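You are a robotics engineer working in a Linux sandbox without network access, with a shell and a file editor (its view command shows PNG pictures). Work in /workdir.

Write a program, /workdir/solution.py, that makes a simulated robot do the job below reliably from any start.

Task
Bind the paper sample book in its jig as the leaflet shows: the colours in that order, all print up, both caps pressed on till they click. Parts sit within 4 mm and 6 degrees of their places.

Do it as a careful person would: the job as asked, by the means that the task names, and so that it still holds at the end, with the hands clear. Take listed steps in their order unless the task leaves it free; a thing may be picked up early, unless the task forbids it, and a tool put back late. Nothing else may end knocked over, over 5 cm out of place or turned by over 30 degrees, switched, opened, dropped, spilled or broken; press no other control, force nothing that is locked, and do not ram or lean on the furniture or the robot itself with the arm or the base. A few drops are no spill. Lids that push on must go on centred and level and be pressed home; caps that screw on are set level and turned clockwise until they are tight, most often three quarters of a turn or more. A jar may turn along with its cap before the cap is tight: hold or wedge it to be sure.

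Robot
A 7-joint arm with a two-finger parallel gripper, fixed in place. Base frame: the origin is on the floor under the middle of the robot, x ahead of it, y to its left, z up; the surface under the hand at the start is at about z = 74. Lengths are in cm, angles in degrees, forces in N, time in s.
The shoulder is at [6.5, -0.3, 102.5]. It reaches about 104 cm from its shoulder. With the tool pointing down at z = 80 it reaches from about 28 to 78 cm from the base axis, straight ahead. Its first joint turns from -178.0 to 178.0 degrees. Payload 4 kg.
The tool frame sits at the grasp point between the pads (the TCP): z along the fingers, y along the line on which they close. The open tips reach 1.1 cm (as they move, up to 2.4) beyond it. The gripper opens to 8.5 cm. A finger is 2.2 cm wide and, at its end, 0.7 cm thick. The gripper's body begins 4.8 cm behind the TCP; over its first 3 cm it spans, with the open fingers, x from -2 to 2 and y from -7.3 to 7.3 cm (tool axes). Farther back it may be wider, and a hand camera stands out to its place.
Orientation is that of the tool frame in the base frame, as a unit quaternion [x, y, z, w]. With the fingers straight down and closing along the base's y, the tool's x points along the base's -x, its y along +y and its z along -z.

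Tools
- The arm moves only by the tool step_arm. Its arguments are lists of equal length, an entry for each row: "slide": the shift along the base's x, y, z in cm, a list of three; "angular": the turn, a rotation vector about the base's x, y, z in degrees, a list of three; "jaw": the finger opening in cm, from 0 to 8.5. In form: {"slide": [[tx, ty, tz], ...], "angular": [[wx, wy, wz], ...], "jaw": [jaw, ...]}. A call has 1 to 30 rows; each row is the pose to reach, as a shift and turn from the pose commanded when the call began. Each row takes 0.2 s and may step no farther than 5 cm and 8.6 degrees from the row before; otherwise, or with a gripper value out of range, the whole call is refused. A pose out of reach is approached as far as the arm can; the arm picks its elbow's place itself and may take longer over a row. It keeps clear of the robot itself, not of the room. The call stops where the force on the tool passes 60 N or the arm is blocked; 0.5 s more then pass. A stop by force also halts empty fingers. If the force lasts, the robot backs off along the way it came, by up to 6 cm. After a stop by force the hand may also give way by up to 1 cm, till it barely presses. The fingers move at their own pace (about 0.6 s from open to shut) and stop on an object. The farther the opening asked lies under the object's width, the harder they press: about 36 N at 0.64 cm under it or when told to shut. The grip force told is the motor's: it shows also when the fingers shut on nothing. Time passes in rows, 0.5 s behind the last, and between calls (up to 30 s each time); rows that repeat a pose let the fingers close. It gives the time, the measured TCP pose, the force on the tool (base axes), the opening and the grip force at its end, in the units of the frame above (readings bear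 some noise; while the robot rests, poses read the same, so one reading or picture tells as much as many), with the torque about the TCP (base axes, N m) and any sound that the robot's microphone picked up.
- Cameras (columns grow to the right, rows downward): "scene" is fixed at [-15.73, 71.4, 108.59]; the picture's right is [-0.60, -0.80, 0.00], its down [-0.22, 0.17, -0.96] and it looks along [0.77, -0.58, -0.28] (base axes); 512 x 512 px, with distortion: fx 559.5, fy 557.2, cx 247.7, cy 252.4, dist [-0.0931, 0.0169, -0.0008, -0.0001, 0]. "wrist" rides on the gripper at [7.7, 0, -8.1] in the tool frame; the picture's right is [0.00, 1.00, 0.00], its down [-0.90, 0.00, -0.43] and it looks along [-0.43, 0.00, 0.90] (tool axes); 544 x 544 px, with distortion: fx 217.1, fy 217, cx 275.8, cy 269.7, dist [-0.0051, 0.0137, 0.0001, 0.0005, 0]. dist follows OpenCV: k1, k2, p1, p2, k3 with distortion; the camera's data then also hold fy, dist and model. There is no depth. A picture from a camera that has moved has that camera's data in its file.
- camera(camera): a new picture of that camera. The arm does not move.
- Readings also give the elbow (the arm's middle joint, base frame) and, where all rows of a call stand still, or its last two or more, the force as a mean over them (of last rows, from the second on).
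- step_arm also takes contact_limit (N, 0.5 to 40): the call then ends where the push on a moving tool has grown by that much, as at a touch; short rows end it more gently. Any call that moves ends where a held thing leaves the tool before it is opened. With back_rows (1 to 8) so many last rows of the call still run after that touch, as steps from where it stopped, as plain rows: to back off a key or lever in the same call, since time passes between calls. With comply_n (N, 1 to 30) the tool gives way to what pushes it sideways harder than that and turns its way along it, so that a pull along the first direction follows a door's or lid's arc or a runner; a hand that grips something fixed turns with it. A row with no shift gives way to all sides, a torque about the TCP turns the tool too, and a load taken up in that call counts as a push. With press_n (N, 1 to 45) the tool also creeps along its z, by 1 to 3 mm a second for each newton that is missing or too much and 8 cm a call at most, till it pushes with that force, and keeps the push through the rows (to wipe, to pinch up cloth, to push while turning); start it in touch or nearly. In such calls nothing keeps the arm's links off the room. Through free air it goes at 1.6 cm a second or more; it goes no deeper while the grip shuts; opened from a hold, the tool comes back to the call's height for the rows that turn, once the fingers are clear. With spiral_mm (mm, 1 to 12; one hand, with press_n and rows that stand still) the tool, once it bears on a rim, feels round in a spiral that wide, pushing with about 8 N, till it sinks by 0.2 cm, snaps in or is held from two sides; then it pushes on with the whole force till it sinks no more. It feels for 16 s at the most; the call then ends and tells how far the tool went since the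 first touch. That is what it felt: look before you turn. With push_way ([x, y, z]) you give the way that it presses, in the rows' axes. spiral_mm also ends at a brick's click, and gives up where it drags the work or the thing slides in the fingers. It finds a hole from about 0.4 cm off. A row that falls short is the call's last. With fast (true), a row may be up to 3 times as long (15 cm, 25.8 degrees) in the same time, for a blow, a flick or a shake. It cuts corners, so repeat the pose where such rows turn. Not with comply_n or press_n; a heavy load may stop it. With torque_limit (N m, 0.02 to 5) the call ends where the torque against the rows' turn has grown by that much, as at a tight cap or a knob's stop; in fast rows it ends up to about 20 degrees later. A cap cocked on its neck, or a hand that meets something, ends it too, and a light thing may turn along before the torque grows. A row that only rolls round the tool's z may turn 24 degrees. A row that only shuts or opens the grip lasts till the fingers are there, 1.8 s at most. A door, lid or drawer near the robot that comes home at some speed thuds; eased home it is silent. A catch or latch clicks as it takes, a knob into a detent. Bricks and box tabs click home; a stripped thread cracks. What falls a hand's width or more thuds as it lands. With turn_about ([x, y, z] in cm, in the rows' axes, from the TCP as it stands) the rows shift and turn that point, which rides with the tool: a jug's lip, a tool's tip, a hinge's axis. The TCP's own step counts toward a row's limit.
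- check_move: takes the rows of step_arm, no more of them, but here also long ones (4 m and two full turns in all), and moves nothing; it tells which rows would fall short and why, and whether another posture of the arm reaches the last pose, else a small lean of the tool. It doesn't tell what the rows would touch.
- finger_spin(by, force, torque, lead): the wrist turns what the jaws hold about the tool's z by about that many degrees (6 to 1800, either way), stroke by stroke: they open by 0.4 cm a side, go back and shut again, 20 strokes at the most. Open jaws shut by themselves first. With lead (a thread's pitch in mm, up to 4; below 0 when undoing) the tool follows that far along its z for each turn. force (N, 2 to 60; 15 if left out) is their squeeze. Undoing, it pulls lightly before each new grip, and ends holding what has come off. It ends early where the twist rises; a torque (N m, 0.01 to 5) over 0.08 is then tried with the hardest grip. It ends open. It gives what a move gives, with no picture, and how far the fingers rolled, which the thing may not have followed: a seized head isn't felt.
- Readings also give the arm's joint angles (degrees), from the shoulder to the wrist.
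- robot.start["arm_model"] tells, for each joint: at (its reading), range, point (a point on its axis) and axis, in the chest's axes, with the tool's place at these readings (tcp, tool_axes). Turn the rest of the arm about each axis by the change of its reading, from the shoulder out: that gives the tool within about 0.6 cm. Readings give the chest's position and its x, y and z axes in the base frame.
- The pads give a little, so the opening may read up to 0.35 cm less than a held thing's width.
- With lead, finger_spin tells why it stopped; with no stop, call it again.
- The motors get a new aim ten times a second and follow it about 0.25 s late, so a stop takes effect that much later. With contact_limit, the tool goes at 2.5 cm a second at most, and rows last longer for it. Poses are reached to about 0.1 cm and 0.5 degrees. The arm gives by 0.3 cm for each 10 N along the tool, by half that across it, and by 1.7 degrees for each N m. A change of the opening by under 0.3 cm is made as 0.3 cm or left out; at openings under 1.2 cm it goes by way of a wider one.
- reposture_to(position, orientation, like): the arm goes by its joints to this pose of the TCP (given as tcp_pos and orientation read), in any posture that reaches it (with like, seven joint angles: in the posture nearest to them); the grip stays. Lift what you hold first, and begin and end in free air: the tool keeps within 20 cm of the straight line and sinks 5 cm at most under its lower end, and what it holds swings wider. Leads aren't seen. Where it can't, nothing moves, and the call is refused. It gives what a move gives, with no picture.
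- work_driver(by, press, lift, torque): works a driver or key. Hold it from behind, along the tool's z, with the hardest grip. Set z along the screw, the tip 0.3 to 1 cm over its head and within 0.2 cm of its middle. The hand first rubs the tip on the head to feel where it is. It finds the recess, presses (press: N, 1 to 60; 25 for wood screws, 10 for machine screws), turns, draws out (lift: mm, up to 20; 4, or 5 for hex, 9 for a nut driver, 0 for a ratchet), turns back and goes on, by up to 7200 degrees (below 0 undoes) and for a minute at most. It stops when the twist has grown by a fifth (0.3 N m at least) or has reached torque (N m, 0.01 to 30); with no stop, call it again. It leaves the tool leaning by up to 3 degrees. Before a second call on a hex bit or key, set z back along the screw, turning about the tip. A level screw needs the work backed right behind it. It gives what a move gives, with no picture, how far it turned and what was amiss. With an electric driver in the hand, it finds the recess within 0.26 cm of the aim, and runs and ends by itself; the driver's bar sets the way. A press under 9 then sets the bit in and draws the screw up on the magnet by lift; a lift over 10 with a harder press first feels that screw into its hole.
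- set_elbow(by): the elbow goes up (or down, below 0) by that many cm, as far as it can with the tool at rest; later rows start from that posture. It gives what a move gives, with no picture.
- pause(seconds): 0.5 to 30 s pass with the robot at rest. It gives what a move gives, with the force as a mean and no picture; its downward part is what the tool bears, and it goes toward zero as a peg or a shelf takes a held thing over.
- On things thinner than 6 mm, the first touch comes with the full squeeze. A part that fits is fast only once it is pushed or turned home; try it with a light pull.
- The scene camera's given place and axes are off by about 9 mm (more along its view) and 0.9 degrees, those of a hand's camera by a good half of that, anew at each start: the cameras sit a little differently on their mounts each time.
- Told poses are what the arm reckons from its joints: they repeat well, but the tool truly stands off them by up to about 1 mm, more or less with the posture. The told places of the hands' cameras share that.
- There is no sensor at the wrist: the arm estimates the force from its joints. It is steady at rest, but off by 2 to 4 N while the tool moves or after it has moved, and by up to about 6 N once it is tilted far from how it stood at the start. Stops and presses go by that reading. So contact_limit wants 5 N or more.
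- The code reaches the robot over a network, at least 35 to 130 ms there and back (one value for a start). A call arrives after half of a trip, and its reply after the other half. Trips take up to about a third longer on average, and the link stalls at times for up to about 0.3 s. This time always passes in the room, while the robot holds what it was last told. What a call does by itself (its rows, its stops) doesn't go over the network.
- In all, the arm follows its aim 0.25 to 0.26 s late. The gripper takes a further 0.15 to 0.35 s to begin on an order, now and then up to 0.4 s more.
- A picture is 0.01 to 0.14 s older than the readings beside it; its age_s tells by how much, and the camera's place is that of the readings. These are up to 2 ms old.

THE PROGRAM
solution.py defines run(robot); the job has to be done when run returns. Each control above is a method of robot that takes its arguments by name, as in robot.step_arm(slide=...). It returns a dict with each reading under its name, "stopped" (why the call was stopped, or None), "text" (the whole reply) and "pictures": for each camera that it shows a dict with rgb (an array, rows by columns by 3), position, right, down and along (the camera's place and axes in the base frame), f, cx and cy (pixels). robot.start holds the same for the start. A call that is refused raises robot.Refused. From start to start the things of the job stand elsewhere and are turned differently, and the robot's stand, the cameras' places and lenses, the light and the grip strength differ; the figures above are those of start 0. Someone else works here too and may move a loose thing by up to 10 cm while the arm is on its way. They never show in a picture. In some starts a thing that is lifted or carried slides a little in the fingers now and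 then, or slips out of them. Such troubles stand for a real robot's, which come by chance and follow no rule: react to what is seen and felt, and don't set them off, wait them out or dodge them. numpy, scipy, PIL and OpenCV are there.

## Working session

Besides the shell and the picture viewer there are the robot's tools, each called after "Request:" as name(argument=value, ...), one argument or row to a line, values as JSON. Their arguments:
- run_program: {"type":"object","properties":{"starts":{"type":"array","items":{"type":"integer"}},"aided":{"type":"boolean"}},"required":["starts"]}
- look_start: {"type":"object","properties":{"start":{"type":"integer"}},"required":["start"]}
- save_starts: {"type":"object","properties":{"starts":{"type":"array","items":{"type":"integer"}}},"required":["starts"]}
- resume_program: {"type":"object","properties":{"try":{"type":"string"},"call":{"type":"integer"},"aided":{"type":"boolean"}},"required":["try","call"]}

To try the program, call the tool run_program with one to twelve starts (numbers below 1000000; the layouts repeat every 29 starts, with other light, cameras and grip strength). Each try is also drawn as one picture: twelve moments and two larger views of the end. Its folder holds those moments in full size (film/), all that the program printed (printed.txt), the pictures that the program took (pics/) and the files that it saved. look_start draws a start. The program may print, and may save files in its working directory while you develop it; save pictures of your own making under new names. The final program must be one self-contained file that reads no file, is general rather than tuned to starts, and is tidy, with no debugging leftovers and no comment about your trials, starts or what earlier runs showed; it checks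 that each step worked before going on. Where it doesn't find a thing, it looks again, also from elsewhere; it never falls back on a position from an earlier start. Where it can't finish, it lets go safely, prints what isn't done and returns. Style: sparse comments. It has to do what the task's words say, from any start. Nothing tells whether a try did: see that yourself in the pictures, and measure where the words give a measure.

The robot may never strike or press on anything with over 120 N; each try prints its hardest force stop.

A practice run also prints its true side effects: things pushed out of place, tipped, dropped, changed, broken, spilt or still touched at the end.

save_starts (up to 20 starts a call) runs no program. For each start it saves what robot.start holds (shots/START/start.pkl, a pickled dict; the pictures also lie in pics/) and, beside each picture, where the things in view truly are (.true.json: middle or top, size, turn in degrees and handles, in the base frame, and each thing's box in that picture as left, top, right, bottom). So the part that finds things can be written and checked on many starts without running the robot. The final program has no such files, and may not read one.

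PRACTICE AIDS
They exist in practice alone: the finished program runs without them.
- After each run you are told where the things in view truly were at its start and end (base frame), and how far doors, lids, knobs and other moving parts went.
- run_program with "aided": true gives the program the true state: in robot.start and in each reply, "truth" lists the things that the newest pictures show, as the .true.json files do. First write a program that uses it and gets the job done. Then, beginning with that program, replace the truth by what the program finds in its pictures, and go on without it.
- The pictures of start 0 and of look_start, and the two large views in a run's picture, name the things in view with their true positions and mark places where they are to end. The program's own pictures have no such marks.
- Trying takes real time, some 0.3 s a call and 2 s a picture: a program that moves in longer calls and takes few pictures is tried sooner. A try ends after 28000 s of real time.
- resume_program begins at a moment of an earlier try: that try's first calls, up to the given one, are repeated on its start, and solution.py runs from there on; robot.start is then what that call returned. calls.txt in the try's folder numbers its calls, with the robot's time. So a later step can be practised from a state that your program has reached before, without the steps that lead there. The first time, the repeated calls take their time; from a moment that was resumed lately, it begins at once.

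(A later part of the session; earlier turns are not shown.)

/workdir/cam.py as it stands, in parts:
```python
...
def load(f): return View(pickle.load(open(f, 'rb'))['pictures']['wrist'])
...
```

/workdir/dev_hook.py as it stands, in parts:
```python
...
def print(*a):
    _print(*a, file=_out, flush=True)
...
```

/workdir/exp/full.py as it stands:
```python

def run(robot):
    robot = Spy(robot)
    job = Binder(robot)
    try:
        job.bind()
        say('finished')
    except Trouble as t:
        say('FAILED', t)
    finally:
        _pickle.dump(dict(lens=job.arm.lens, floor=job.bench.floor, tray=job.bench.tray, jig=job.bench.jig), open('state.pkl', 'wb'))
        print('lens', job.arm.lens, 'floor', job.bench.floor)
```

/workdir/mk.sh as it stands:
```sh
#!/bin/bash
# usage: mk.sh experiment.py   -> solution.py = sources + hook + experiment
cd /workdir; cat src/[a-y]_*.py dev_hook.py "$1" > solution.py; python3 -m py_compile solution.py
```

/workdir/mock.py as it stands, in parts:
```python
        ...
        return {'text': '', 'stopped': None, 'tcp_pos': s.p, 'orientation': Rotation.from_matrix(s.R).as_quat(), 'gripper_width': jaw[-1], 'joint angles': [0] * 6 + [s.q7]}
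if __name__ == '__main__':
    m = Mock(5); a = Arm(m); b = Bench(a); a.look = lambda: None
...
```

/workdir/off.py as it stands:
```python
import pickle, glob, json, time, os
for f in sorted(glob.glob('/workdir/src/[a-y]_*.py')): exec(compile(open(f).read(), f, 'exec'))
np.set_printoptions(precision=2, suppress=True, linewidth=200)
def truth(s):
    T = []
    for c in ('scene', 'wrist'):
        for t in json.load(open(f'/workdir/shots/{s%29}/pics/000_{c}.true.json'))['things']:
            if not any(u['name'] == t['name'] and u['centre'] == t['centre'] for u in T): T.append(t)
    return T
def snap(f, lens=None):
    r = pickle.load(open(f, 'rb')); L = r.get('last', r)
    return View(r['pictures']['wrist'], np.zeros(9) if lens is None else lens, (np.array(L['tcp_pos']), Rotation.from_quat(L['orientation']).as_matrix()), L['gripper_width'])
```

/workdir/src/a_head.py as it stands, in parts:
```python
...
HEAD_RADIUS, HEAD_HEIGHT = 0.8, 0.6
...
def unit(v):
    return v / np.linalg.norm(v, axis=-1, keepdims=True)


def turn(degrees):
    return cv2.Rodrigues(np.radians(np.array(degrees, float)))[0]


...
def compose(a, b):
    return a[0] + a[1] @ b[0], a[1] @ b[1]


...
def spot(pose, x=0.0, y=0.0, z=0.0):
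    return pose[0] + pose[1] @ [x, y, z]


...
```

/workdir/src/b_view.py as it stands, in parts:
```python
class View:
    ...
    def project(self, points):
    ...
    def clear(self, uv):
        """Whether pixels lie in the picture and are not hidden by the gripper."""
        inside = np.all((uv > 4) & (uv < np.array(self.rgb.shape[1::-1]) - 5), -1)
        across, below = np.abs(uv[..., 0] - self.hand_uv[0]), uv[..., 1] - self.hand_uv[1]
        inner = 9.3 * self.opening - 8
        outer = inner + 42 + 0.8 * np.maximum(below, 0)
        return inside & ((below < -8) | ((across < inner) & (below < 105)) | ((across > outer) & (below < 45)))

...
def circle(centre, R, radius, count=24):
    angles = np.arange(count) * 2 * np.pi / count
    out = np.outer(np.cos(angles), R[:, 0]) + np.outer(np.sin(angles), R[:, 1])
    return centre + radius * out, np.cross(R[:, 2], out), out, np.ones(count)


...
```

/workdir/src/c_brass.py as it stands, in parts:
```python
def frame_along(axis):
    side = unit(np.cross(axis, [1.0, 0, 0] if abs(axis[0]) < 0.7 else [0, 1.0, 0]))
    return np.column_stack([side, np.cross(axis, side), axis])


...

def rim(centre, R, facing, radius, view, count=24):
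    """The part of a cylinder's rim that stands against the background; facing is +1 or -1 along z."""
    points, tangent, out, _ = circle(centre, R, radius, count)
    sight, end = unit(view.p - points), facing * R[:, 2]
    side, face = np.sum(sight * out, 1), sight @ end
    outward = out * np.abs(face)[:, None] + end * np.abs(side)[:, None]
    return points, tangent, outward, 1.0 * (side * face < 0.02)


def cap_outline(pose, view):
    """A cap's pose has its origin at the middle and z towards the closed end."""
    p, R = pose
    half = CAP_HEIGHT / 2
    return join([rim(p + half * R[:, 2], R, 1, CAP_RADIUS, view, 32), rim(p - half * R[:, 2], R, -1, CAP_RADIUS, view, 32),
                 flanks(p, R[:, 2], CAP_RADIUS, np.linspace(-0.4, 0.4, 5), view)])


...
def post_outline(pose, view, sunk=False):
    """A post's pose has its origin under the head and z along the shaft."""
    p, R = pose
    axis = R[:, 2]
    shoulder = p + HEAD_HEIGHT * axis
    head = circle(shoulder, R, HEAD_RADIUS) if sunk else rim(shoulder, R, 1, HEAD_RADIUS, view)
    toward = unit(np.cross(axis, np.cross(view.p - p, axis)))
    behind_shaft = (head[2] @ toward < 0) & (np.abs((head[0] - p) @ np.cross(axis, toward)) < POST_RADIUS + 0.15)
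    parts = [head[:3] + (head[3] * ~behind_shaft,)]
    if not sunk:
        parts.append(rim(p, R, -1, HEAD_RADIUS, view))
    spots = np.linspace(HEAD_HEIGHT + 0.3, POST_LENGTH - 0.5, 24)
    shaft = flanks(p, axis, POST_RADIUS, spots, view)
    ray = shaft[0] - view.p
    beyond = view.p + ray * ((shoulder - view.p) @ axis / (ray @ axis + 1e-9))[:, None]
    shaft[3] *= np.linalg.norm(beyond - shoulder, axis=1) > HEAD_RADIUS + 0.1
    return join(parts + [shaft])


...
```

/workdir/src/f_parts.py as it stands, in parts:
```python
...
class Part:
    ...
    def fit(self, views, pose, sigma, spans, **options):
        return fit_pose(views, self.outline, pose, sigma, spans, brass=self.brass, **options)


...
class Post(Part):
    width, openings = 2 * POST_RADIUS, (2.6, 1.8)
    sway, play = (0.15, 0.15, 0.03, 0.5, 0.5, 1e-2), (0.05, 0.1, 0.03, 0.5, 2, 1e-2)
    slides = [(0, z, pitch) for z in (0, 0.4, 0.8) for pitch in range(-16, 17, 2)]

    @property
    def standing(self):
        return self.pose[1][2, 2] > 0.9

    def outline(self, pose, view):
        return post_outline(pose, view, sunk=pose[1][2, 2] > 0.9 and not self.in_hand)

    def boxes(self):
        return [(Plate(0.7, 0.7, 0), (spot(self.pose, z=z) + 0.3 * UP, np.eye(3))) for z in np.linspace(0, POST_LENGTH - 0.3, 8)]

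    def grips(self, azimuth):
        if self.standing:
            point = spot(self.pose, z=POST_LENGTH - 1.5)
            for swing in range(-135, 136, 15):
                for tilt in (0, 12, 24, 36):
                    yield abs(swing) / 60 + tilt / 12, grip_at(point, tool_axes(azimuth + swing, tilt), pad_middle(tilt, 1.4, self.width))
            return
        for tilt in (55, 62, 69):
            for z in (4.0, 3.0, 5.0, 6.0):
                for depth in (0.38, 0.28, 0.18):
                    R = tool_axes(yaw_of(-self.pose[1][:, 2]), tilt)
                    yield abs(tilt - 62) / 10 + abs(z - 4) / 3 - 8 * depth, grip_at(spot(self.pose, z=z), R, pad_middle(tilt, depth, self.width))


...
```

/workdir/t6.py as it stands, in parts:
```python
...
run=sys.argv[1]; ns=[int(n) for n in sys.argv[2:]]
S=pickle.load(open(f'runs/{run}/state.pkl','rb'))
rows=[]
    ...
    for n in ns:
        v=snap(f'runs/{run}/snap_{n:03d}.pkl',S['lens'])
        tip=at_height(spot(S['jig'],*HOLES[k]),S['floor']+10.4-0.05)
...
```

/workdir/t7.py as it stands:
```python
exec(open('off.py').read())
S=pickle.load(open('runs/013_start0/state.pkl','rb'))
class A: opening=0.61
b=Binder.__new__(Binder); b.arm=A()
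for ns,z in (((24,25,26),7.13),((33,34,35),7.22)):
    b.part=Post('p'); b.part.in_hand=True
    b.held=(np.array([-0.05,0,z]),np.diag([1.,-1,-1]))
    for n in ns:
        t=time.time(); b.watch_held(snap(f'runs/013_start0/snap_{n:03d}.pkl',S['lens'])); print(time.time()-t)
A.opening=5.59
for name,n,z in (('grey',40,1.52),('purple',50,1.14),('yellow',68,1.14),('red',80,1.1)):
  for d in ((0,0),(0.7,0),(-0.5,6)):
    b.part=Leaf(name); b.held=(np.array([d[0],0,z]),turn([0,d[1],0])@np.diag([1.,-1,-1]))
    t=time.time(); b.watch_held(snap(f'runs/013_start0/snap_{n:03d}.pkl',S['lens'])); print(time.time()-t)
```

View /workdir/v/a.png

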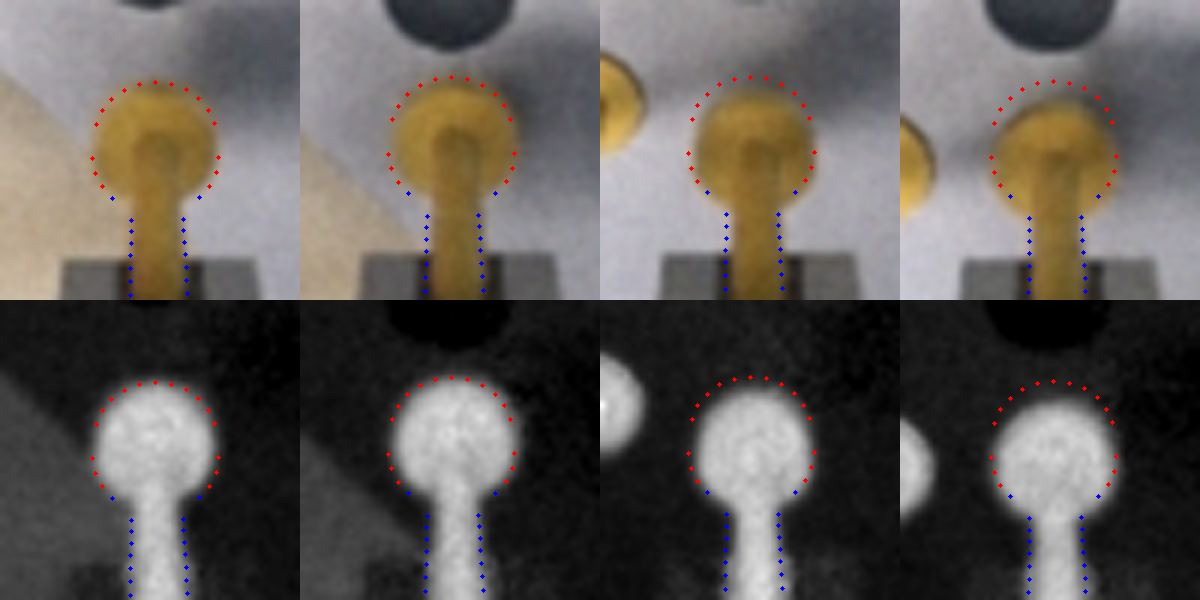

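```bash
cd /workdir && cat > ed.py <<'EOF'
def sub(f, a, b, n=1):
    f = f if '/' in f or f.endswith('.py') else [p for p in __import__('glob').glob('/workdir/src/' + f + '_*.py')][0]
    s = open(f).read()
    assert s.count(a) >= 1, (f, a)
    open(f, 'w').write(s.replace(a, b) if n == 0 else s.replace(a, b, n))
def between(f, a, b, new):
    f = [p for p in __import__('glob').glob('/workdir/src/' + f + '_*.py')][0]
    s = open(f).read(); i = s.index(a); j = s.index(b, i) if b else len(s)
    open(f, 'w').write(s[:i] + new + s[j:])
EOF
python3 - <<'EOF'
from ed import *
sub('b', "((below < -8) |", "((below < -2) |")
sub('f', "slides = [(0, z, pitch) for z in (0, 0.4, 0.8) for pitch in range(-16, 17, 2)]", "slides = [(0, 0, pitch) for pitch in range(-20, 21, 2)]")
sub('c', "head = circle(shoulder, R, HEAD_RADIUS) if sunk else rim(shoulder, R, 1, HEAD_RADIUS, view)", "head = circle(shoulder, R, HEAD_RADIUS, 32) if sunk else rim(shoulder, R, 1, HEAD_RADIUS, view)")
sub('c', "def rim(centre, R, facing, radius, view, count=24):", "def rim(centre, R, facing, radius, view):")
sub('c', "circle(centre, R, radius, count)", "circle(centre, R, radius, 32)")
sub('c', "CAP_RADIUS, view, 32)", "CAP_RADIUS, view)", 0)
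EOF
python3 t7.py | grep -v '^0\.' | head -9; ./mk.sh exp/full.py
```

```text
  searched 0.71 0.75
held p [-0.02 -0.02  7.13] [ 0.03 -0.02 -0.  ] [ 0.18  0.26 -0.  ] 0.71
  searched 0.64 0.64
held p [-0.06  0.05  7.13] [-0.03  0.07  0.  ] [-0.23 -0.36 -0.  ] 0.64
  searched 0.68 0.68
held p [-0.07  0.1   7.13] [-0.01  0.05  0.  ] [-0.01 -0.12 -0.  ] 0.68
  searched 0.69 0.69
held p [-0.3   0.02  7.21] [-0.25  0.02 -0.01] [-0.03 -2.42 -0.  ] 0.69
  searched 0.54 0.63
```

Request:
run_program(
  starts=[0,3,5,8],
  aided=true,
)

```text
start 0: the program ran to its end; ended at 926 s after 690 calls; force stops 0; side effects: none; picture: runs/014_start0/film.png
truly, at the start (base frame, cm): binding jig middle [53.5, 16.7, 76.3], turned -96.0 degrees; grey punched board middle [37.5, 25.5, 76.0], turned -45.0 degrees; purple sample pad middle [81.7, -5.2, 76.2], turned -45.0 degrees; blue sample pad middle [39.7, 50.3, 76.2], turned -45.0 degrees; green sample pad middle [77.1, 12.8, 76.2], turned -45.0 degrees; yellow sample pad middle [26.2, 36.8, 76.2], turned -45.0 degrees; orange sample pad middle [70.4, 6.1, 76.2], turned -45.0 degrees; red sample pad middle [44.3, 32.2, 76.2], turned -45.0 degrees; pink sample pad middle [88.5, 1.5, 76.2], turned -45.0 degrees; white sample pad middle [33.0, 43.6, 76.2], turned -45.0 degrees; black title board middle [51.0, 39.0, 76.0], turned -45.0 degrees; brass binding post middle [62.3, 0.1, 79.0], turned -45.0 degrees; brass binding post middle [66.5, -4.2, 79.0], turned -45.0 degrees; brass post cap middle [74.1, -21.8, 74.6], turned -100.0 degrees; brass post cap middle [67.0, 0.0, 75.8], turned 2.0 degrees
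truly, at the end (base frame, cm): binding jig middle [53.5, 16.7, 76.3], turned -96.0 degrees; grey punched board middle [53.3, 16.7, 77.5], turned -97.0 degrees; purple sample pad middle [53.3, 16.7, 78.0], turned -97.0 degrees; blue sample pad middle [53.3, 16.8, 78.7], turned -97.0 degrees; green sample pad middle [53.3, 16.7, 79.4], turned -97.0 degrees; yellow sample pad middle [53.3, 16.8, 80.1], turned -97.0 degrees; orange sample pad middle [53.4, 16.8, 80.8], turned -97.0 degrees; red sample pad middle [53.3, 16.8, 81.5], turned -97.0 degrees; pink sample pad middle [53.4, 16.8, 82.2], turned -97.0 degrees; white sample pad middle [53.2, 16.7, 82.9], turned -98.0 degrees; black title board middle [53.1, 16.7, 83.4], turned -98.0 degrees; brass binding post middle [55.7, 22.0, 80.6], turned -8.0 degrees; brass binding post middle [52.3, 22.4, 80.6], turned 3.0 degrees; brass post cap middle [53.2, 22.9, 84.3], turned 122.0 degrees; brass post cap middle [67.0, 0.0, 75.8], turned 2.0 degrees; sample book board middle [57.3, 19.2, 74.9], turned -45.0 degrees
grey: the grey leaf does not go down the posts
first cap: the post is not where it was
first cap: there is no way to grip the first cap
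first cap: the first cap is not where it was
FAILED gave up on the first cap

start 3: the program ran to its end; ended at 837 s after 639 calls; force stops 0; side effects: none; picture: runs/014_start3/film.png
truly, at the start (base frame, cm): binding jig middle [58.2, 32.5, 76.3], turned 40.0 degrees; grey punched board middle [37.5, 32.6, 76.0], turned -45.0 degrees; purple sample pad middle [81.7, 1.8, 76.2], turned -45.0 degrees; blue sample pad middle [39.7, 57.3, 76.2], turned -45.0 degrees; green sample pad middle [77.1, 19.9, 76.2], turned -45.0 degrees; yellow sample pad middle [26.2, 43.9, 76.2], turned -45.0 degrees; orange sample pad middle [70.4, 13.2, 76.2], turned -45.0 degrees; red sample pad middle [44.3, 39.3, 76.2], turned -45.0 degrees; pink sample pad middle [88.5, 8.6, 76.2], turned -45.0 degrees; white sample pad middle [33.0, 50.6, 76.2], turned -45.0 degrees; black title board middle [51.0, 46.0, 76.0], turned -45.0 degrees; brass binding post middle [62.3, 7.1, 79.0], turned -45.0 degrees; brass binding post middle [66.5, 2.9, 79.0], turned -45.0 degrees; brass post cap middle [74.7, 29.8, 75.8], turned 155.0 degrees; brass post cap middle [54.1, 14.8, 75.8], turned -93.0 degrees; sample book board middle [57.3, 26.2, 74.9], turned -45.0 degrees
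truly, at the end (base frame, cm): binding jig middle [58.2, 32.5, 76.3], turned 40.0 degrees; grey punched board middle [58.2, 32.4, 77.5], turned 40.0 degrees; purple sample pad middle [58.2, 32.5, 78.0], turned 40.0 degrees; blue sample pad middle [58.2, 32.5, 78.7], turned 40.0 degrees; green sample pad middle [58.2, 32.4, 79.4], turned 40.0 degrees; yellow sample pad middle [58.2, 32.5, 80.1], turned 41.0 degrees; orange sample pad middle [58.2, 32.5, 80.8], turned 41.0 degrees; red sample pad middle [58.2, 32.5, 81.5], turned 40.0 degrees; pink sample pad middle [58.2, 32.5, 82.2], turned 41.0 degrees; white sample pad middle [58.2, 32.4, 82.9], turned 40.0 degrees; black title board middle [58.1, 32.5, 83.4], turned 40.0 degrees; brass binding post middle [52.8, 30.2, 80.6], turned -47.0 degrees; brass binding post middle [55.1, 27.6, 80.6], turned -19.0 degrees; brass post cap middle [55.8, 27.9, 84.3], turned 121.0 degrees; brass post cap middle [54.1, 14.8, 75.8], turned -93.0 degrees; sample book board middle [57.4, 26.2, 74.9], turned -45.0 degrees
purple: the fingers missed the purple
first cap: the first cap is not where it was
first cap: there is no way to grip the first cap
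first cap: there is no way to grip the first cap
FAILED gave up on the first cap

start 5: the program ran to its end; ended at 836 s after 624 calls; force stops 0; side effects: none; picture: runs/014_start5/film.png
truly, at the start (base frame, cm): binding jig middle [57.9, 38.7, 76.3], turned -151.0 degrees; grey punched board middle [30.5, 39.7, 76.0], turned -45.0 degrees; purple sample pad middle [74.7, 8.9, 76.2], turned -45.0 degrees; blue sample pad middle [32.6, 64.4, 76.2], turned -45.0 degrees; green sample pad middle [70.1, 26.9, 76.2], turned -45.0 degrees; yellow sample pad middle [19.2, 51.0, 76.2], turned -45.0 degrees; orange sample pad middle [63.4, 20.2, 76.2], turned -45.0 degrees; red sample pad middle [37.2, 46.4, 76.2], turned -45.0 degrees; pink sample pad middle [81.4, 15.6, 76.2], turned -45.0 degrees; white sample pad middle [25.9, 57.7, 76.2], turned -45.0 degrees; black title board middle [43.9, 53.1, 76.0], turned -45.0 degrees; brass binding post middle [55.2, 14.2, 79.0], turned -45.0 degrees; brass binding post middle [59.5, 10.0, 79.0], turned -45.0 degrees; brass post cap middle [61.5, -2.7, 74.8], turned 121.0 degrees; brass post cap middle [34.3, 23.8, 74.6], turned -106.0 degrees; sample book board middle [50.3, 33.3, 74.9], turned -45.0 degrees
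truly, at the end (base frame, cm): binding jig middle [57.9, 38.7, 76.3], turned -151.0 degrees; grey punched board middle [58.0, 38.6, 77.5], turned -150.0 degrees; purple sample pad middle [58.0, 38.5, 78.0], turned -150.0 degrees; blue sample pad middle [58.0, 38.7, 78.7], turned -150.0 degrees; green sample pad middle [58.0, 38.7, 79.4], turned -150.0 degrees; yellow sample pad middle [58.0, 38.7, 80.1], turned -150.0 degrees; orange sample pad middle [58.0, 38.6, 80.8], turned -150.0 degrees; red sample pad middle [58.0, 38.7, 81.5], turned -151.0 degrees; pink sample pad middle [58.0, 38.6, 82.2], turned -150.0 degrees; white sample pad middle [57.9, 38.6, 82.9], turned -151.0 degrees; black title board middle [57.9, 38.6, 83.4], turned -151.0 degrees; brass binding post middle [62.0, 42.8, 80.6], turned -28.0 degrees; brass post cap middle [71.0, 53.6, 74.8], turned 53.0 degrees; brass post cap middle [34.3, 23.8, 74.6], turned -106.0 degrees; sample book board middle [50.3, 33.3, 74.9], turned -45.0 degrees; sample book leaflet middle [73.0, 65.1, 87.3], turned -35.0 degrees
truly, parts that move: brown mailer right inner wall turns from 90 (shut) to 0 (open) degrees: -0 at the start, -0 to -0 on the way, -0 at the end
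first cap: the first cap is not where it was
first cap: there is no way to grip the first cap
first cap: the first cap is not where it was
FAILED gave up on the first cap

start 8: the program ran to its end; ended at 682 s after 517 calls; force stops 0; side effects: none; picture: runs/014_start8/film.png
truly, at the start (base frame, cm): binding jig middle [47.7, 23.3, 76.3], turned -133.0 degrees; grey punched board middle [30.5, 39.7, 76.0], turned -45.0 degrees; purple sample pad middle [74.7, 8.9, 76.2], turned -45.0 degrees; blue sample pad middle [32.6, 64.4, 76.2], turned -45.0 degrees; green sample pad middle [70.1, 26.9, 76.2], turned -45.0 degrees; yellow sample pad middle [19.2, 51.0, 76.2], turned -45.0 degrees; orange sample pad middle [63.4, 20.2, 76.2], turned -45.0 degrees; red sample pad middle [37.2, 46.4, 76.2], turned -45.0 degrees; pink sample pad middle [81.4, 15.6, 76.2], turned -45.0 degrees; white sample pad middle [25.9, 57.7, 76.2], turned -45.0 degrees; black title board middle [43.9, 53.1, 76.0], turned -45.0 degrees; brass binding post middle [55.2, 14.2, 79.0], turned -45.0 degrees; brass binding post middle [59.5, 10.0, 79.0], turned -45.0 degrees; brass post cap middle [79.0, 29.4, 74.8], turned -51.0 degrees; brass post cap middle [57.0, 4.1, 75.8], turned -54.0 degrees
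truly, at the end (base frame, cm): binding jig middle [47.7, 23.3, 76.3], turned -133.0 degrees; grey punched board middle [47.6, 23.4, 77.5], turned -134.0 degrees; purple sample pad middle [47.7, 23.4, 78.0], turned -134.0 degrees; blue sample pad middle [47.6, 23.4, 78.7], turned -135.0 degrees; green sample pad middle [47.5, 23.4, 79.4], turned -135.0 degrees; yellow sample pad middle [47.6, 23.5, 80.1], turned -135.0 degrees; orange sample pad middle [47.6, 23.4, 80.8], turned -135.0 degrees; red sample pad middle [47.6, 23.4, 81.5], turned -134.0 degrees; pink sample pad middle [47.6, 23.3, 82.2], turned -134.0 degrees; white sample pad middle [47.6, 23.4, 82.9], turned -134.0 degrees; black title board middle [47.6, 23.4, 83.4], turned -134.0 degrees; brass post cap middle [79.0, 29.4, 74.8], turned -51.0 degrees; brass post cap middle [57.0, 4.1, 75.8], turned -54.0 degrees; sample book board middle [50.3, 33.3, 74.9], turned -45.0 degrees; sample book leaflet middle [81.7, 50.7, 87.3], turned -42.0 degrees
first cap: there is no way to grip the first cap
first cap: there is no way to grip the first cap
first cap: there is no way to grip the first cap
FAILED gave up on the first cap
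```

```bash
cd /workdir && cat > lg.sh <<'EOF'
#!/bin/bash
# lg.sh run 'from-pattern' nlines
awk -v p="$2" 'f||index($0,p){f=1;print}' runs/$1/log.txt | head -${3:-60} | sed -E "s/ M \[[^]]*\]//; s/step //; s/stopped in row ([0-9]+): the force on the tool ch.*/STOP \1/; s/'contact_limit'/cl/" | awk '/^\[[0-9]+\] snap/{printf "s%s ", $3; next}{print}' | cut -c1-${4:-170}
EOF
chmod +x lg.sh; ./lg.sh 014_start0 "=== done black" 125 | grep -v "w 8.5"
```

```text
=== done black
[531]  681.9 [74.72, -12.57, 88.73] yaw -80.8 tilt 26.4 F [-2.9, -0.4, 1.2] w 8.47 0.1  
[532]  682.8 [73.7, -14.2, 88.57] yaw -87.9 tilt 27.9 F [-2.6, -0.5, 0.7] w 8.47 0.0  
[533]  684.4 [73.76, -14.26, 79.35] yaw -87.8 tilt 27.9 F [-1.5, -0.2, 2.2] w 8.47 0.1  
s115 [535]  686.1 [73.76, -14.24, 88.63] yaw -87.8 tilt 27.9 F [-1.8, 0.7, 1.4] w 8.47 0.0  
[536]  689.1 [67.71, -19.77, 88.66] yaw -17.6 tilt 14.8 F [-1.2, -1.1, 0.8] w 8.47 0.0  
[537]  690.4 [67.69, -19.81, 80.94] yaw -17.6 tilt 14.7 F [0.0, -1.4, 0.9] w 8.47 0.0  
s116 [539]  691.9 [67.69, -19.79, 88.62] yaw -17.6 tilt 14.7 F [-1.3, -0.3, 2.1] w 8.47 0.0  
[540]  695.0 [68.96, -28.26, 88.69] yaw 52.3 tilt 37.9 F [-1.7, 0.2, 2.4] w 8.47 0.1  
[541]  696.6 [69.1, -28.22, 77.96] yaw 52.4 tilt 38.0 F [1.0, -1.2, 1.3] w 8.47 0.0  
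s117 cap shares [0.7  0.55 0.52 0.4  0.37 0.45 0.41 0.4  0.44 0.58] [ 74.17 -21.82  74.7 ] [0.08 0.08 0.99]
bore -0.4104461 None
[543]  698.6 [69.04, -28.22, 88.67] yaw 52.6 tilt 37.8 F [-1.1, -1.5, 0.3] w 8.47 0.1  
[544]  700.5 [72.82, -21.83, 88.71] yaw 42.3 tilt -0.1 F [-1.5, -0.1, 1.7] w 2.43 0.2  
[545]  701.7 [73.7, -22.18, 83.72] yaw 42.3 tilt -0.2 F [-2.1, 0.9, 3.1] w 2.43 0.2  
s118 confirm first cap [ 74.15 -21.81  74.7 ] [-0.02  0.02 -0.  ] [-0.16  0.16 -0.  ] 0.53
[547]  703.0 [73.65, -22.1, 79.3] yaw 42.3 tilt -0.3 F [-0.8, -0.8, 3.3] w 2.43 0.1  
s119 confirm first cap [ 74.2  -21.75  74.7 ] [ 0.05  0.06 -0.  ] [-0.17 -0.17  0.  ] 0.65
[549]  704.0 [73.82, -22.05, 79.29] yaw 42.3 tilt -0.3 F [-2.3, -1.5, 3.1] w 2.43 0.1  
[550] {cl: 8} 706.0 [73.74, -22.06, 76.76] yaw 42.3 tilt -0.1 F [-1.0, -0.1, 2.3] w 2.43 0.1  
[551]  707.8 [73.75, -22.06, 76.79] yaw 42.3 tilt -0.1 F [-0.6, -0.6, 2.6] w 1.6 36.0  
[552]  709.1 [73.73, -22.05, 78.8] yaw 42.5 tilt -0.3 F [-1.7, -1.8, 2.8] w 1.6 35.8  
s120   searched 0.45 0.8
held first cap [0.35 0.04 2.59] [-0.2   0.04  0.5 ] [-0.    0.36  0.  ] 0.8
[554]  711.1 [72.61, -21.71, 89.59] yaw 42.3 tilt -0.3 F [-1.4, -0.8, 1.5] w 1.6 35.5  
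[555]  715.2 [50.91, 21.83, 89.63] yaw 26.0 tilt -0.5 F [-1.3, -1.1, 1.6] w 1.6 35.8  
[556]  716.2 [50.97, 21.82, 88.64] yaw 25.9 tilt -0.6 F [-1.0, 0.4, 2.7] w 1.6 36.2  
s121   searched 0.4 0.7
held first cap [-0.03  0.04  3.1 ] [-0.39  0.    0.5 ] [ 0.   -0.15 -0.  ] 0.7
  disc [-0.03  0.07  0.  ] 0.023 0.16 0.58
  disc [-0.01 -0.    0.  ] 0.013 0.18 1.0
first cap: the post is not where it was
[558]  720.7 [72.89, -21.23, 88.6] yaw 42.3 tilt -0.7 F [-1.0, -2.2, 1.1] w 1.6 36.1  
[559]  722.1 [74.2, -21.62, 79.74] yaw 42.3 tilt -0.7 F [-0.6, -0.9, 1.7] w 1.6 35.8  
[560] {cl: 6} 724.9 [74.27, -21.64, 77.99] yaw 42.3 tilt -0.7 F [-2.1, -1.5, 2.5] w 1.6 35.7 STOP 11
[561]  726.9 [74.27, -21.64, 78.0] yaw 42.3 tilt -0.7 F [-2.0, -1.4, 2.3] w 2.47 0.1  
[562]  728.5 [74.06, -21.61, 80.99] yaw 42.3 tilt -0.6 F [-0.6, -1.8, 1.7] w 2.47 0.0  
s122 [564]  730.1 [71.99, -20.91, 91.58] yaw 42.3 tilt -0.6 F [-1.3, -0.4, 1.3] w 2.47 0.1  
s125 cap shares [0.61 0.5  0.46 0.36 0.47 0.5  0.44 0.49 0.49 0.52] [ 73.32 -23.    74.89] [ 0.09 -0.07  0.99]
bore 0.52218246 None
[577]  752.7 [72.07, -23.19, 88.57] yaw 11.2 tilt 55.3 F [0.4, -0.3, 1.0] w 3.19 0.1  
[578]  753.8 [72.1, -23.23, 83.8] yaw 11.3 tilt 55.3 F [0.7, -0.4, 0.2] w 3.19 0.0  
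s126 confirm first cap [ 73.35 -22.89  74.89] [0.04 0.11 0.  ] [-0.27  0.01  0.  ] 0.64
[580]  755.1 [72.13, -23.02, 79.29] yaw 11.0 tilt 55.0 F [-2.0, -1.0, -1.1] w 3.19 0.1  
s127 confirm first cap [ 73.36 -22.9   74.89] [ 0. -0. -0.] [-0.25 -0.29  0.  ] 0.86
[582]  756.2 [72.1, -23.05, 79.29] yaw 11.0 tilt 55.3 F [-2.2, -0.1, 0.6] w 3.19 0.0  
[583] {cl: 8} 758.1 [72.14, -23.12, 76.76] yaw 11.1 tilt 55.3 F [-0.8, -1.5, -0.9] w 3.19 0.0  
[584]  760.3 [72.14, -23.13, 76.76] yaw 11.1 tilt 55.3 F [-1.1, -1.4, -0.9] w 1.56 35.7  
[585]  761.7 [72.14, -23.11, 78.77] yaw 11.0 tilt 55.3 F [-2.4, 0.2, 0.7] w 1.56 35.6  
s128   searched 0.5 0.6
held first cap [-0.85  0.06  2.09] [-0.02  0.06  0.01] [-0.    0.35 -0.  ] 0.5
[587]  763.6 [72.13, -23.09, 89.59] yaw 11.0 tilt 55.3 F [-0.3, 0.1, 0.2] w 1.56 35.6  
[588]  769.0 [44.04, 40.87, 89.63] yaw 78.7 tilt -22.2 F [-1.8, -1.1, 1.7] w 1.56 35.1  
[589]  770.6 [32.91, 45.44, 89.51] yaw 90.0 tilt -35.2 F [-2.1, -0.2, 0.7] w 1.56 35.7  
[590]  772.2 [32.92, 45.43, 79.42] yaw 90.0 tilt -35.1 F [-2.2, -0.5, 0.0] w 1.56 35.8  
[591] {cl: 6} 774.6 [32.97, 45.49, 77.84] yaw 90.0 tilt -35.1 F [-1.6, -1.1, 2.8] w 1.56 36.1 STOP 9
[592]  776.4 [32.97, 45.49, 77.84] yaw 90.0 tilt -35.1 F [-1.7, -0.9, 2.3] w 3.23 0.1  
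[593]  777.9 [32.93, 45.46, 80.86] yaw 90.0 tilt -35.1 F [-1.9, -2.1, 0.7] w 3.23 0.1  
[594]  779.3 [32.93, 45.49, 88.65] yaw 90.0 tilt -35.1 F [-2.0, -0.7, 1.6] w 3.23 0.0  
[595]  783.7 [25.54, 45.12, 88.67] yaw -12.0 tilt 28.0 F [-1.5, 0.6, 0.5] w 8.47 0.1  
[596]  785.2 [25.57, 45.08, 79.28] yaw -11.9 tilt 28.2 F [0.2, 0.1, 0.3] w 8.47 0.1  
s129 [598]  786.9 [25.54, 45.1, 88.62] yaw -11.9 tilt 27.9 F [-1.6, -1.6, 1.9] w 8.47 0.1  
[599]  789.9 [29.53, 37.91, 88.6] yaw 58.1 tilt 15.2 F [-1.8, -0.7, 1.9] w 8.47 0.0  
[600]  791.3 [29.51, 37.93, 80.9] yaw 58.1 tilt 15.2 F [0.0, 0.1, 0.7] w 8.47 0.0  
s130 [602]  792.7 [29.53, 37.94, 88.62] yaw 58.0 tilt 15.2 F [-0.4, 0.3, 1.5] w 8.47 0.1  
[603]  795.7 [37.81, 37.6, 88.62] yaw 128.3 tilt 28.1 F [-1.4, -0.3, 3.4] w 8.47 0.1  
[604]  797.3 [37.76, 37.58, 79.25] yaw 128.2 tilt 28.0 F [0.0, -1.8, 3.6] w 8.47 0.0  
s131 cap shares [0.47 0.3  0.31 0.24 0.25 0.37 0.54 0.31 0.27 0.27] [33.   43.57 75.75] [0.   1.   0.06]
[606]  799.2 [37.73, 37.62, 88.65] yaw 128.2 tilt 28.0 F [-0.7, -1.4, 2.0] w 8.47 0.1  
[607]  804.6 [47.98, 62.16, 88.64] yaw 5.3 tilt 47.1 F [1.2, -2.1, 0.4] w 8.47 0.1  
[608]  807.5 [25.62, 51.07, 88.63] yaw -45.6 tilt 55.2 F [-0.5, -1.7, 1.0] w 8.47 0.1  
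[609]  809.1 [25.66, 51.09, 77.48] yaw -45.6 tilt 55.1 F [-1.5, -0.7, -1.0] w 8.47 0.0  
s132 [611]  810.8 [25.62, 50.99, 88.61] yaw -45.6 tilt 55.0 F [-1.6, -1.0, 0.4] w 8.47 0.1  
[612]  816.3 [43.52, 44.0, 88.58] yaw 62.7 tilt 39.1 F [0.2, 0.0, 1.5] w 8.47 0.0  
[613]  818.3 [32.97, 34.24, 88.58] yaw 90.0 tilt 35.2 F [-1.5, -2.5, 3.0] w 8.47 0.2  
[614]  819.8 [33.0, 34.3, 81.03] yaw 89.8 tilt 35.3 F [-0.8, -0.3, 1.0] w 8.47 0.0  
s133 bore 0.16549361 None
[616]  821.4 [32.98, 34.3, 88.65] yaw 89.8 tilt 35.2 F [-1.7, -1.2, 2.2] w 8.47 0.1  
[617]  823.1 [32.96, 42.25, 88.55] yaw 90.0 tilt 60.0 F [-0.3, -1.0, 2.1] w 3.23 0.1  
[618]  824.3 [33.01, 42.25, 84.43] yaw 90.0 tilt 60.0 F [0.4, 0.0, 3.6] w 3.23 0.0  
s134 confirm first cap [33.03 43.57 75.88] [0.03 0.   0.13] [ 0.23  0.   -0.04] 0.61
[620]  825.5 [33.01, 42.24, 80.09] yaw 90.0 tilt 60.0 F [-0.3, -0.5, 2.1] w 3.23 0.1  
s135 confirm first cap [33.01 43.58 75.88] [-0.02  0.01  0.  ] [ 0.44  0.01 -0.13] 0.64
[622]  826.6 [33.05, 42.24, 80.17] yaw 90.0 tilt 60.6 F [-1.2, -0.2, 2.1] w 3.23 0.0  
[623] {cl: 8} 828.6 [33.02, 42.26, 77.65] yaw 90.1 tilt 60.6 F [-0.3, 0.2, 2.8] w 3.23 0.0  
[624]  830.3 [33.02, 42.26, 77.66] yaw 90.1 tilt 60.6 F [-0.2, 0.0, 3.2] w 1.56 36.1  
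[625]  831.7 [33.03, 42.24, 79.58] yaw 90.1 tilt 60.6 F [0.4, 0.0, 2.0] w 1.56 35.3  
s136   searched 0.5 0.5
held first cap [-0.85 -0.01  2.04] [ 0.05 -0.01  0.02] [-0.    0.87  0.  ] 0.5
[627]  833.6 [33.0, 42.18, 89.55] yaw 89.8 tilt 60.9 F [-0.3, 0.0, 3.4] w 1.56 35.7  
[628]  838.0 [45.7, 33.52, 89.61] yaw 45.0 tilt -34.5 F [-1.4, -2.1, 2.9] w 1.56 35.9  
[629]  839.5 [45.66, 33.52, 79.41] yaw 45.1 tilt -34.7 F [-2.8, -0.6, 4.2] w 1.56 36.2  
[630] {cl: 6} 841.9 [45.63, 33.53, 77.84] yaw 45.1 tilt -34.7 F [-2.5, -1.2, 9.8] w 1.56 35.7  
[631]  844.1 [45.62, 33.53, 77.85] yaw 45.1 tilt -34.7 F [-1.8, -0.5, 3.9] w 3.23 0.1  
```

```bash
cd /workdir && cat > capv.py <<'EOF'
exec(open('off.py').read())
import sys
def cap_truth(r, v):
    out=[]
    for t in r['truth'] or []:
        if 'cap' in t['name']: out.append(np.array(t['centre'],float))
    return out
def crops(run, ns, half=36, k=2.5):
    S=pickle.load(open(f'runs/{run}/state.pkl','rb')); out=[]
    for n in ns:
        f=f'runs/{run}/snap_{n:03d}.pkl'; v=snap(f,S['lens']); r=pickle.load(open(f,'rb'))
        cs=cap_truth(r,v)
        if not cs: continue
        c=min(cs,key=lambda c:np.linalg.norm(c-v.p)); uv=v.project(c)
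        a=cv2.getRectSubPix(v.rgb[...,::-1].astype(np.uint8),(2*half,2*half),tuple(map(float,uv)))
        b=cv2.getRectSubPix(np.dstack([np.clip(v.brass*1.3+30,0,255).astype(np.uint8)]*3),(2*half,2*half),tuple(map(float,uv)))
        im=cv2.resize(np.vstack([a,b]),None,fx=k,fy=k,interpolation=cv2.INTER_CUBIC)
        cv2.putText(im,str(n),(2,12),0,0.45,(0,255,255),1); out.append(im)
    return out
if __name__=='__main__':
    ims=[]
    for a in sys.argv[1:]:
        run,ns=a.split(':'); ims+=crops(run,[int(n) for n in ns.split(',')],k=2)
    cols=10
    while len(ims)%cols: ims.append(ims[0]*0)
    cv2.imwrite('v/a.png',np.vstack([np.hstack(ims[i:i+cols]) for i in range(0,len(ims),cols)]))
EOF
python3 capv.py 014_start0:115,116,117,118,119,120,121,123,124,125,126,127,128,129,130,131,132,133,134,135,136,137,138,139,140,141,142,143,144,145
```

```text
(no output)
```

View /workdir/v/a.png

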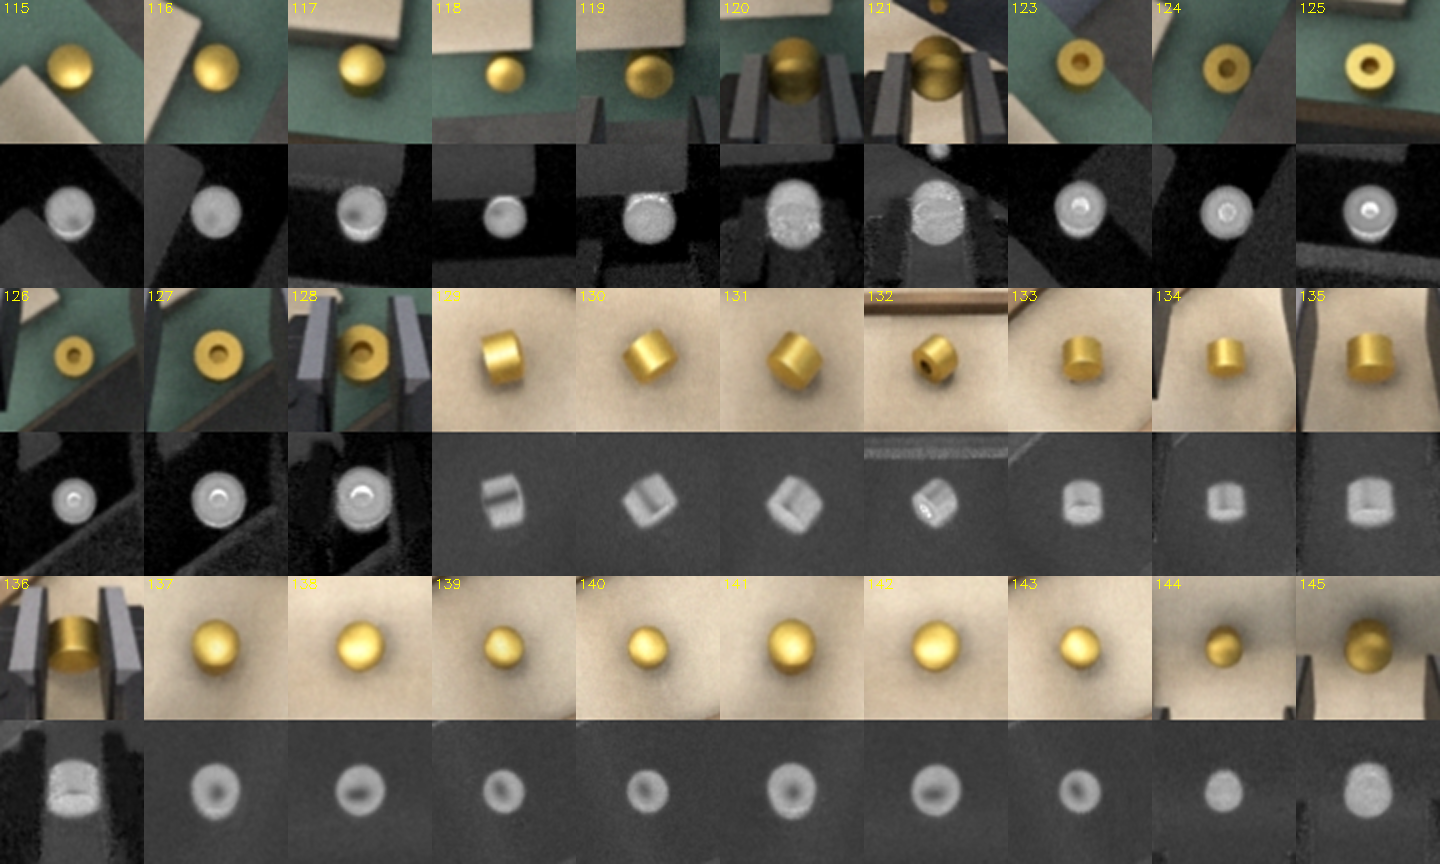

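```bash
cd /workdir && cat > t9.py <<'EOF'
exec(open('off.py').read())
def silhouette(points, centre, view, count=40):
    ray = centre - view.p
    along = unit(ray); side = unit(np.cross(view.R[:, 1], along))
    frame = np.column_stack([side, np.cross(along, side), along])
    normals = circle(np.zeros(3), frame, 1.0, 3 * count)[0]
    flat = (points - view.p) * (ray @ ray / ((points - view.p) @ ray))[:, None] - ray
    ways = normals[::3]
    reach = (flat @ normals.T).max(0) / np.maximum(ways @ normals.T, 1e-6)
    out = normals[reach.argmin(1)]
    return centre + reach.min(1)[:, None] * ways, np.cross(along, out), out, np.ones(count)
S=pickle.load(open('runs/014_start0/state.pkl','rb'))
def body(pose, r, lo, sh, top):
    prof=[(r,lo),(r,sh)]+[(r*np.cos(a), sh+(top-sh)*np.sin(a)) for a in np.radians([25,50,75])]
    return np.vstack([circle(spot(pose,z=z),pose[1],rr,32)[0] for rr,z in prof])
for ns,c,ax in (((129,130,131,132,133,134,135),(33,43.57,76.0),(0,-1,0)),((129,130,131,132,133,134,135),(33,43.57,76.0),(0,1,0)),((115,116,117,118,119),(74.15,-21.8,74.6),(0,0,1)),((123,124,125,126,127),(73.35,-22.9,74.7),(0,0,-1))):
    views=[snap(f'runs/014_start0/snap_{n:03d}.pkl',S['lens']) for n in ns]
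    p0=(np.array(c),frame_along(np.array(ax,float)))
    def ol(x,v):
        pose=compose(p0,(x[:3],turn([x[3],x[4],0])))
        return silhouette(body(pose,0.8+x[5],-0.6,0.4+x[6],0.6+x[7]),pose[0],v)
    x,sh=fit(views,ol,np.zeros(8),(.3,.3,.3,8,8,.05,.2,.2),(5,3,2,1.5,1.5,1.5),[v.brass for v in views])
    print(compose(p0,(x[:3],np.eye(3)))[0],x[3:5],'r',0.8+x[5],'sh',0.4+x[6],'top',0.6+x[7],sh)
    print([t for t in pickle.load(open(f'runs/014_start0/snap_{ns[0]:03d}.pkl','rb'))['truth'] if 'cap' in t['name']][:1])
EOF
python3 t9.py
```

```text
[32.99 43.45 76.02] [1.42 4.85] r 0.7480488644631311 sh 0.36556639431000826 top 0.5759714762630299 0.9107142857142857
[{'name': 'brass post cap', 'centre': [32.9, 43.5, 76.0], 'size': [1.6, 1.6, 1.2], 'yaw': -168.0, 'tilt': 86, 'foot_top_z': [74.9, 77.1]}]
[32.99 43.58 76.03] [-0.73  1.38] r 0.7457093942103735 sh 0.43242705177813356 top 0.6221729630396985 0.8964285714285715
[{'name': 'brass post cap', 'centre': [32.9, 43.5, 76.0], 'size': [1.6, 1.6, 1.2], 'yaw': -168.0, 'tilt': 86, 'foot_top_z': [74.9, 77.1]}]
[ 74.17 -21.81  74.88] [1.86 7.31] r 0.8454761202567296 sh 0.280693949146112 top 0.6423171450443389 0.895
[{'name': 'brass post cap', 'centre': [74.1, -21.8, 74.6], 'size': [1.6, 1.6, 1.2], 'yaw': -100.0, 'tilt': 0, 'foot_top_z': [74.0, 75.2]}]
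[ 73.36 -23.01  74.68] [2.16 5.75] r 0.8925485098687145 sh -0.03828011244621399 top 0.6833640039897051 0.945
[{'name': 'brass post cap', 'centre': [73.3, -22.9, 74.6], 'size': [1.6, 1.6, 1.2], 'yaw': 21.0, 'tilt': 180, 'foot_top_z': [74.0, 75.2]}]
```

```bash
cd /workdir && python3 - <<'EOF'
s=open('t9.py').read()
s=s[:s.index("    x,sh=fit(")]+'''    x0,sh=fit(views,ol,np.zeros(8),(.3,.3,.3,8,8,.05,.2,.2),(5,3,2,1.5,1.5,1.5),[v.brass for v in views])
    def hyb(v,k):
        lin=v.rgb[...,:2].min(-1)-v.rgb[...,2]; tot=v.rgb.sum(-1)
        return 600*lin/(cv2.GaussianBlur(tot,(0,0),k)+30)
    def lin2(v): return np.ascontiguousarray(1.5*(v.rgb[...,0]*0.35+v.rgb[...,1]*0.85-1.45*v.rgb[...,2]))
    for name,ims in (('brass',[v.brass for v in views]),('rgb',None),('hyb2',[hyb(v,2) for v in views]),('lin',[lin2(v) for v in views])):
        x,sh=fit(views,ol,x0,(.3,.3,.3,8,8,.05,.2,.2),(2,1.5,1.5,1.5),ims)
        print(name,compose(p0,(x[:3],np.eye(3)))[0],x[3:5],'r sh top',np.array([0.8,.4,.6])+x[5:],round(sh,2))
    print()
'''
open('t9.py','w').write(s)
EOF
python3 t9.py
```

```text
brass [32.99 43.44 76.02] [1.48 5.44] r sh top [0.75 0.37 0.57] 0.9
rgb [32.99 43.46 75.99] [0.93 4.66] r sh top [0.79 0.36 0.62] 0.92
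hyb2 [32.99 43.45 76.  ] [1.4  4.92] r sh top [0.75 0.35 0.58] 0.92
lin [32.99 43.47 76.01] [1.79 2.94] r sh top [0.76 0.41 0.6 ] 0.97

brass [32.99 43.59 76.03] [-0.81  1.74] r sh top [0.74 0.43 0.62] 0.89
rgb [32.99 43.63 75.97] [-0.97  5.11] r sh top [0.78 0.42 0.45] 0.9
hyb2 [32.99 43.61 76.02] [-1.77  3.63] r sh top [0.75 0.38 0.56] 0.82
lin [32.99 43.59 76.01] [-1.78  1.31] r sh top [0.76 0.44 0.6 ] 0.91

brass [ 74.17 -21.81  74.92] [1.8  9.67] r sh top [0.85 0.22 0.64] 0.9
rgb [ 74.19 -21.85  74.63] [-1.95  3.45] r sh top [0.77 0.47 0.73] 0.82
hyb2 [ 74.16 -21.83  74.89] [0.09 0.58] r sh top [0.84 0.21 0.47] 0.9
lin [ 74.16 -21.84  74.74] [-2.61  5.04] r sh top [0.79 0.27 0.63] 0.8

brass [ 73.35 -23.01  74.67] [1.   5.36] r sh top [ 0.9  -0.23  0.85] 0.98
rgb [ 73.34 -23.    74.66] [0.02 3.75] r sh top [0.81 0.34 0.68] 0.84
hyb2 [ 73.35 -22.99  74.62] [0.6  1.95] r sh top [ 0.88 -0.16  0.85] 0.94
lin [ 73.32 -22.96  74.67] [-0.68 -2.88] r sh top [ 0.8  -0.17  0.84] 0.94
```

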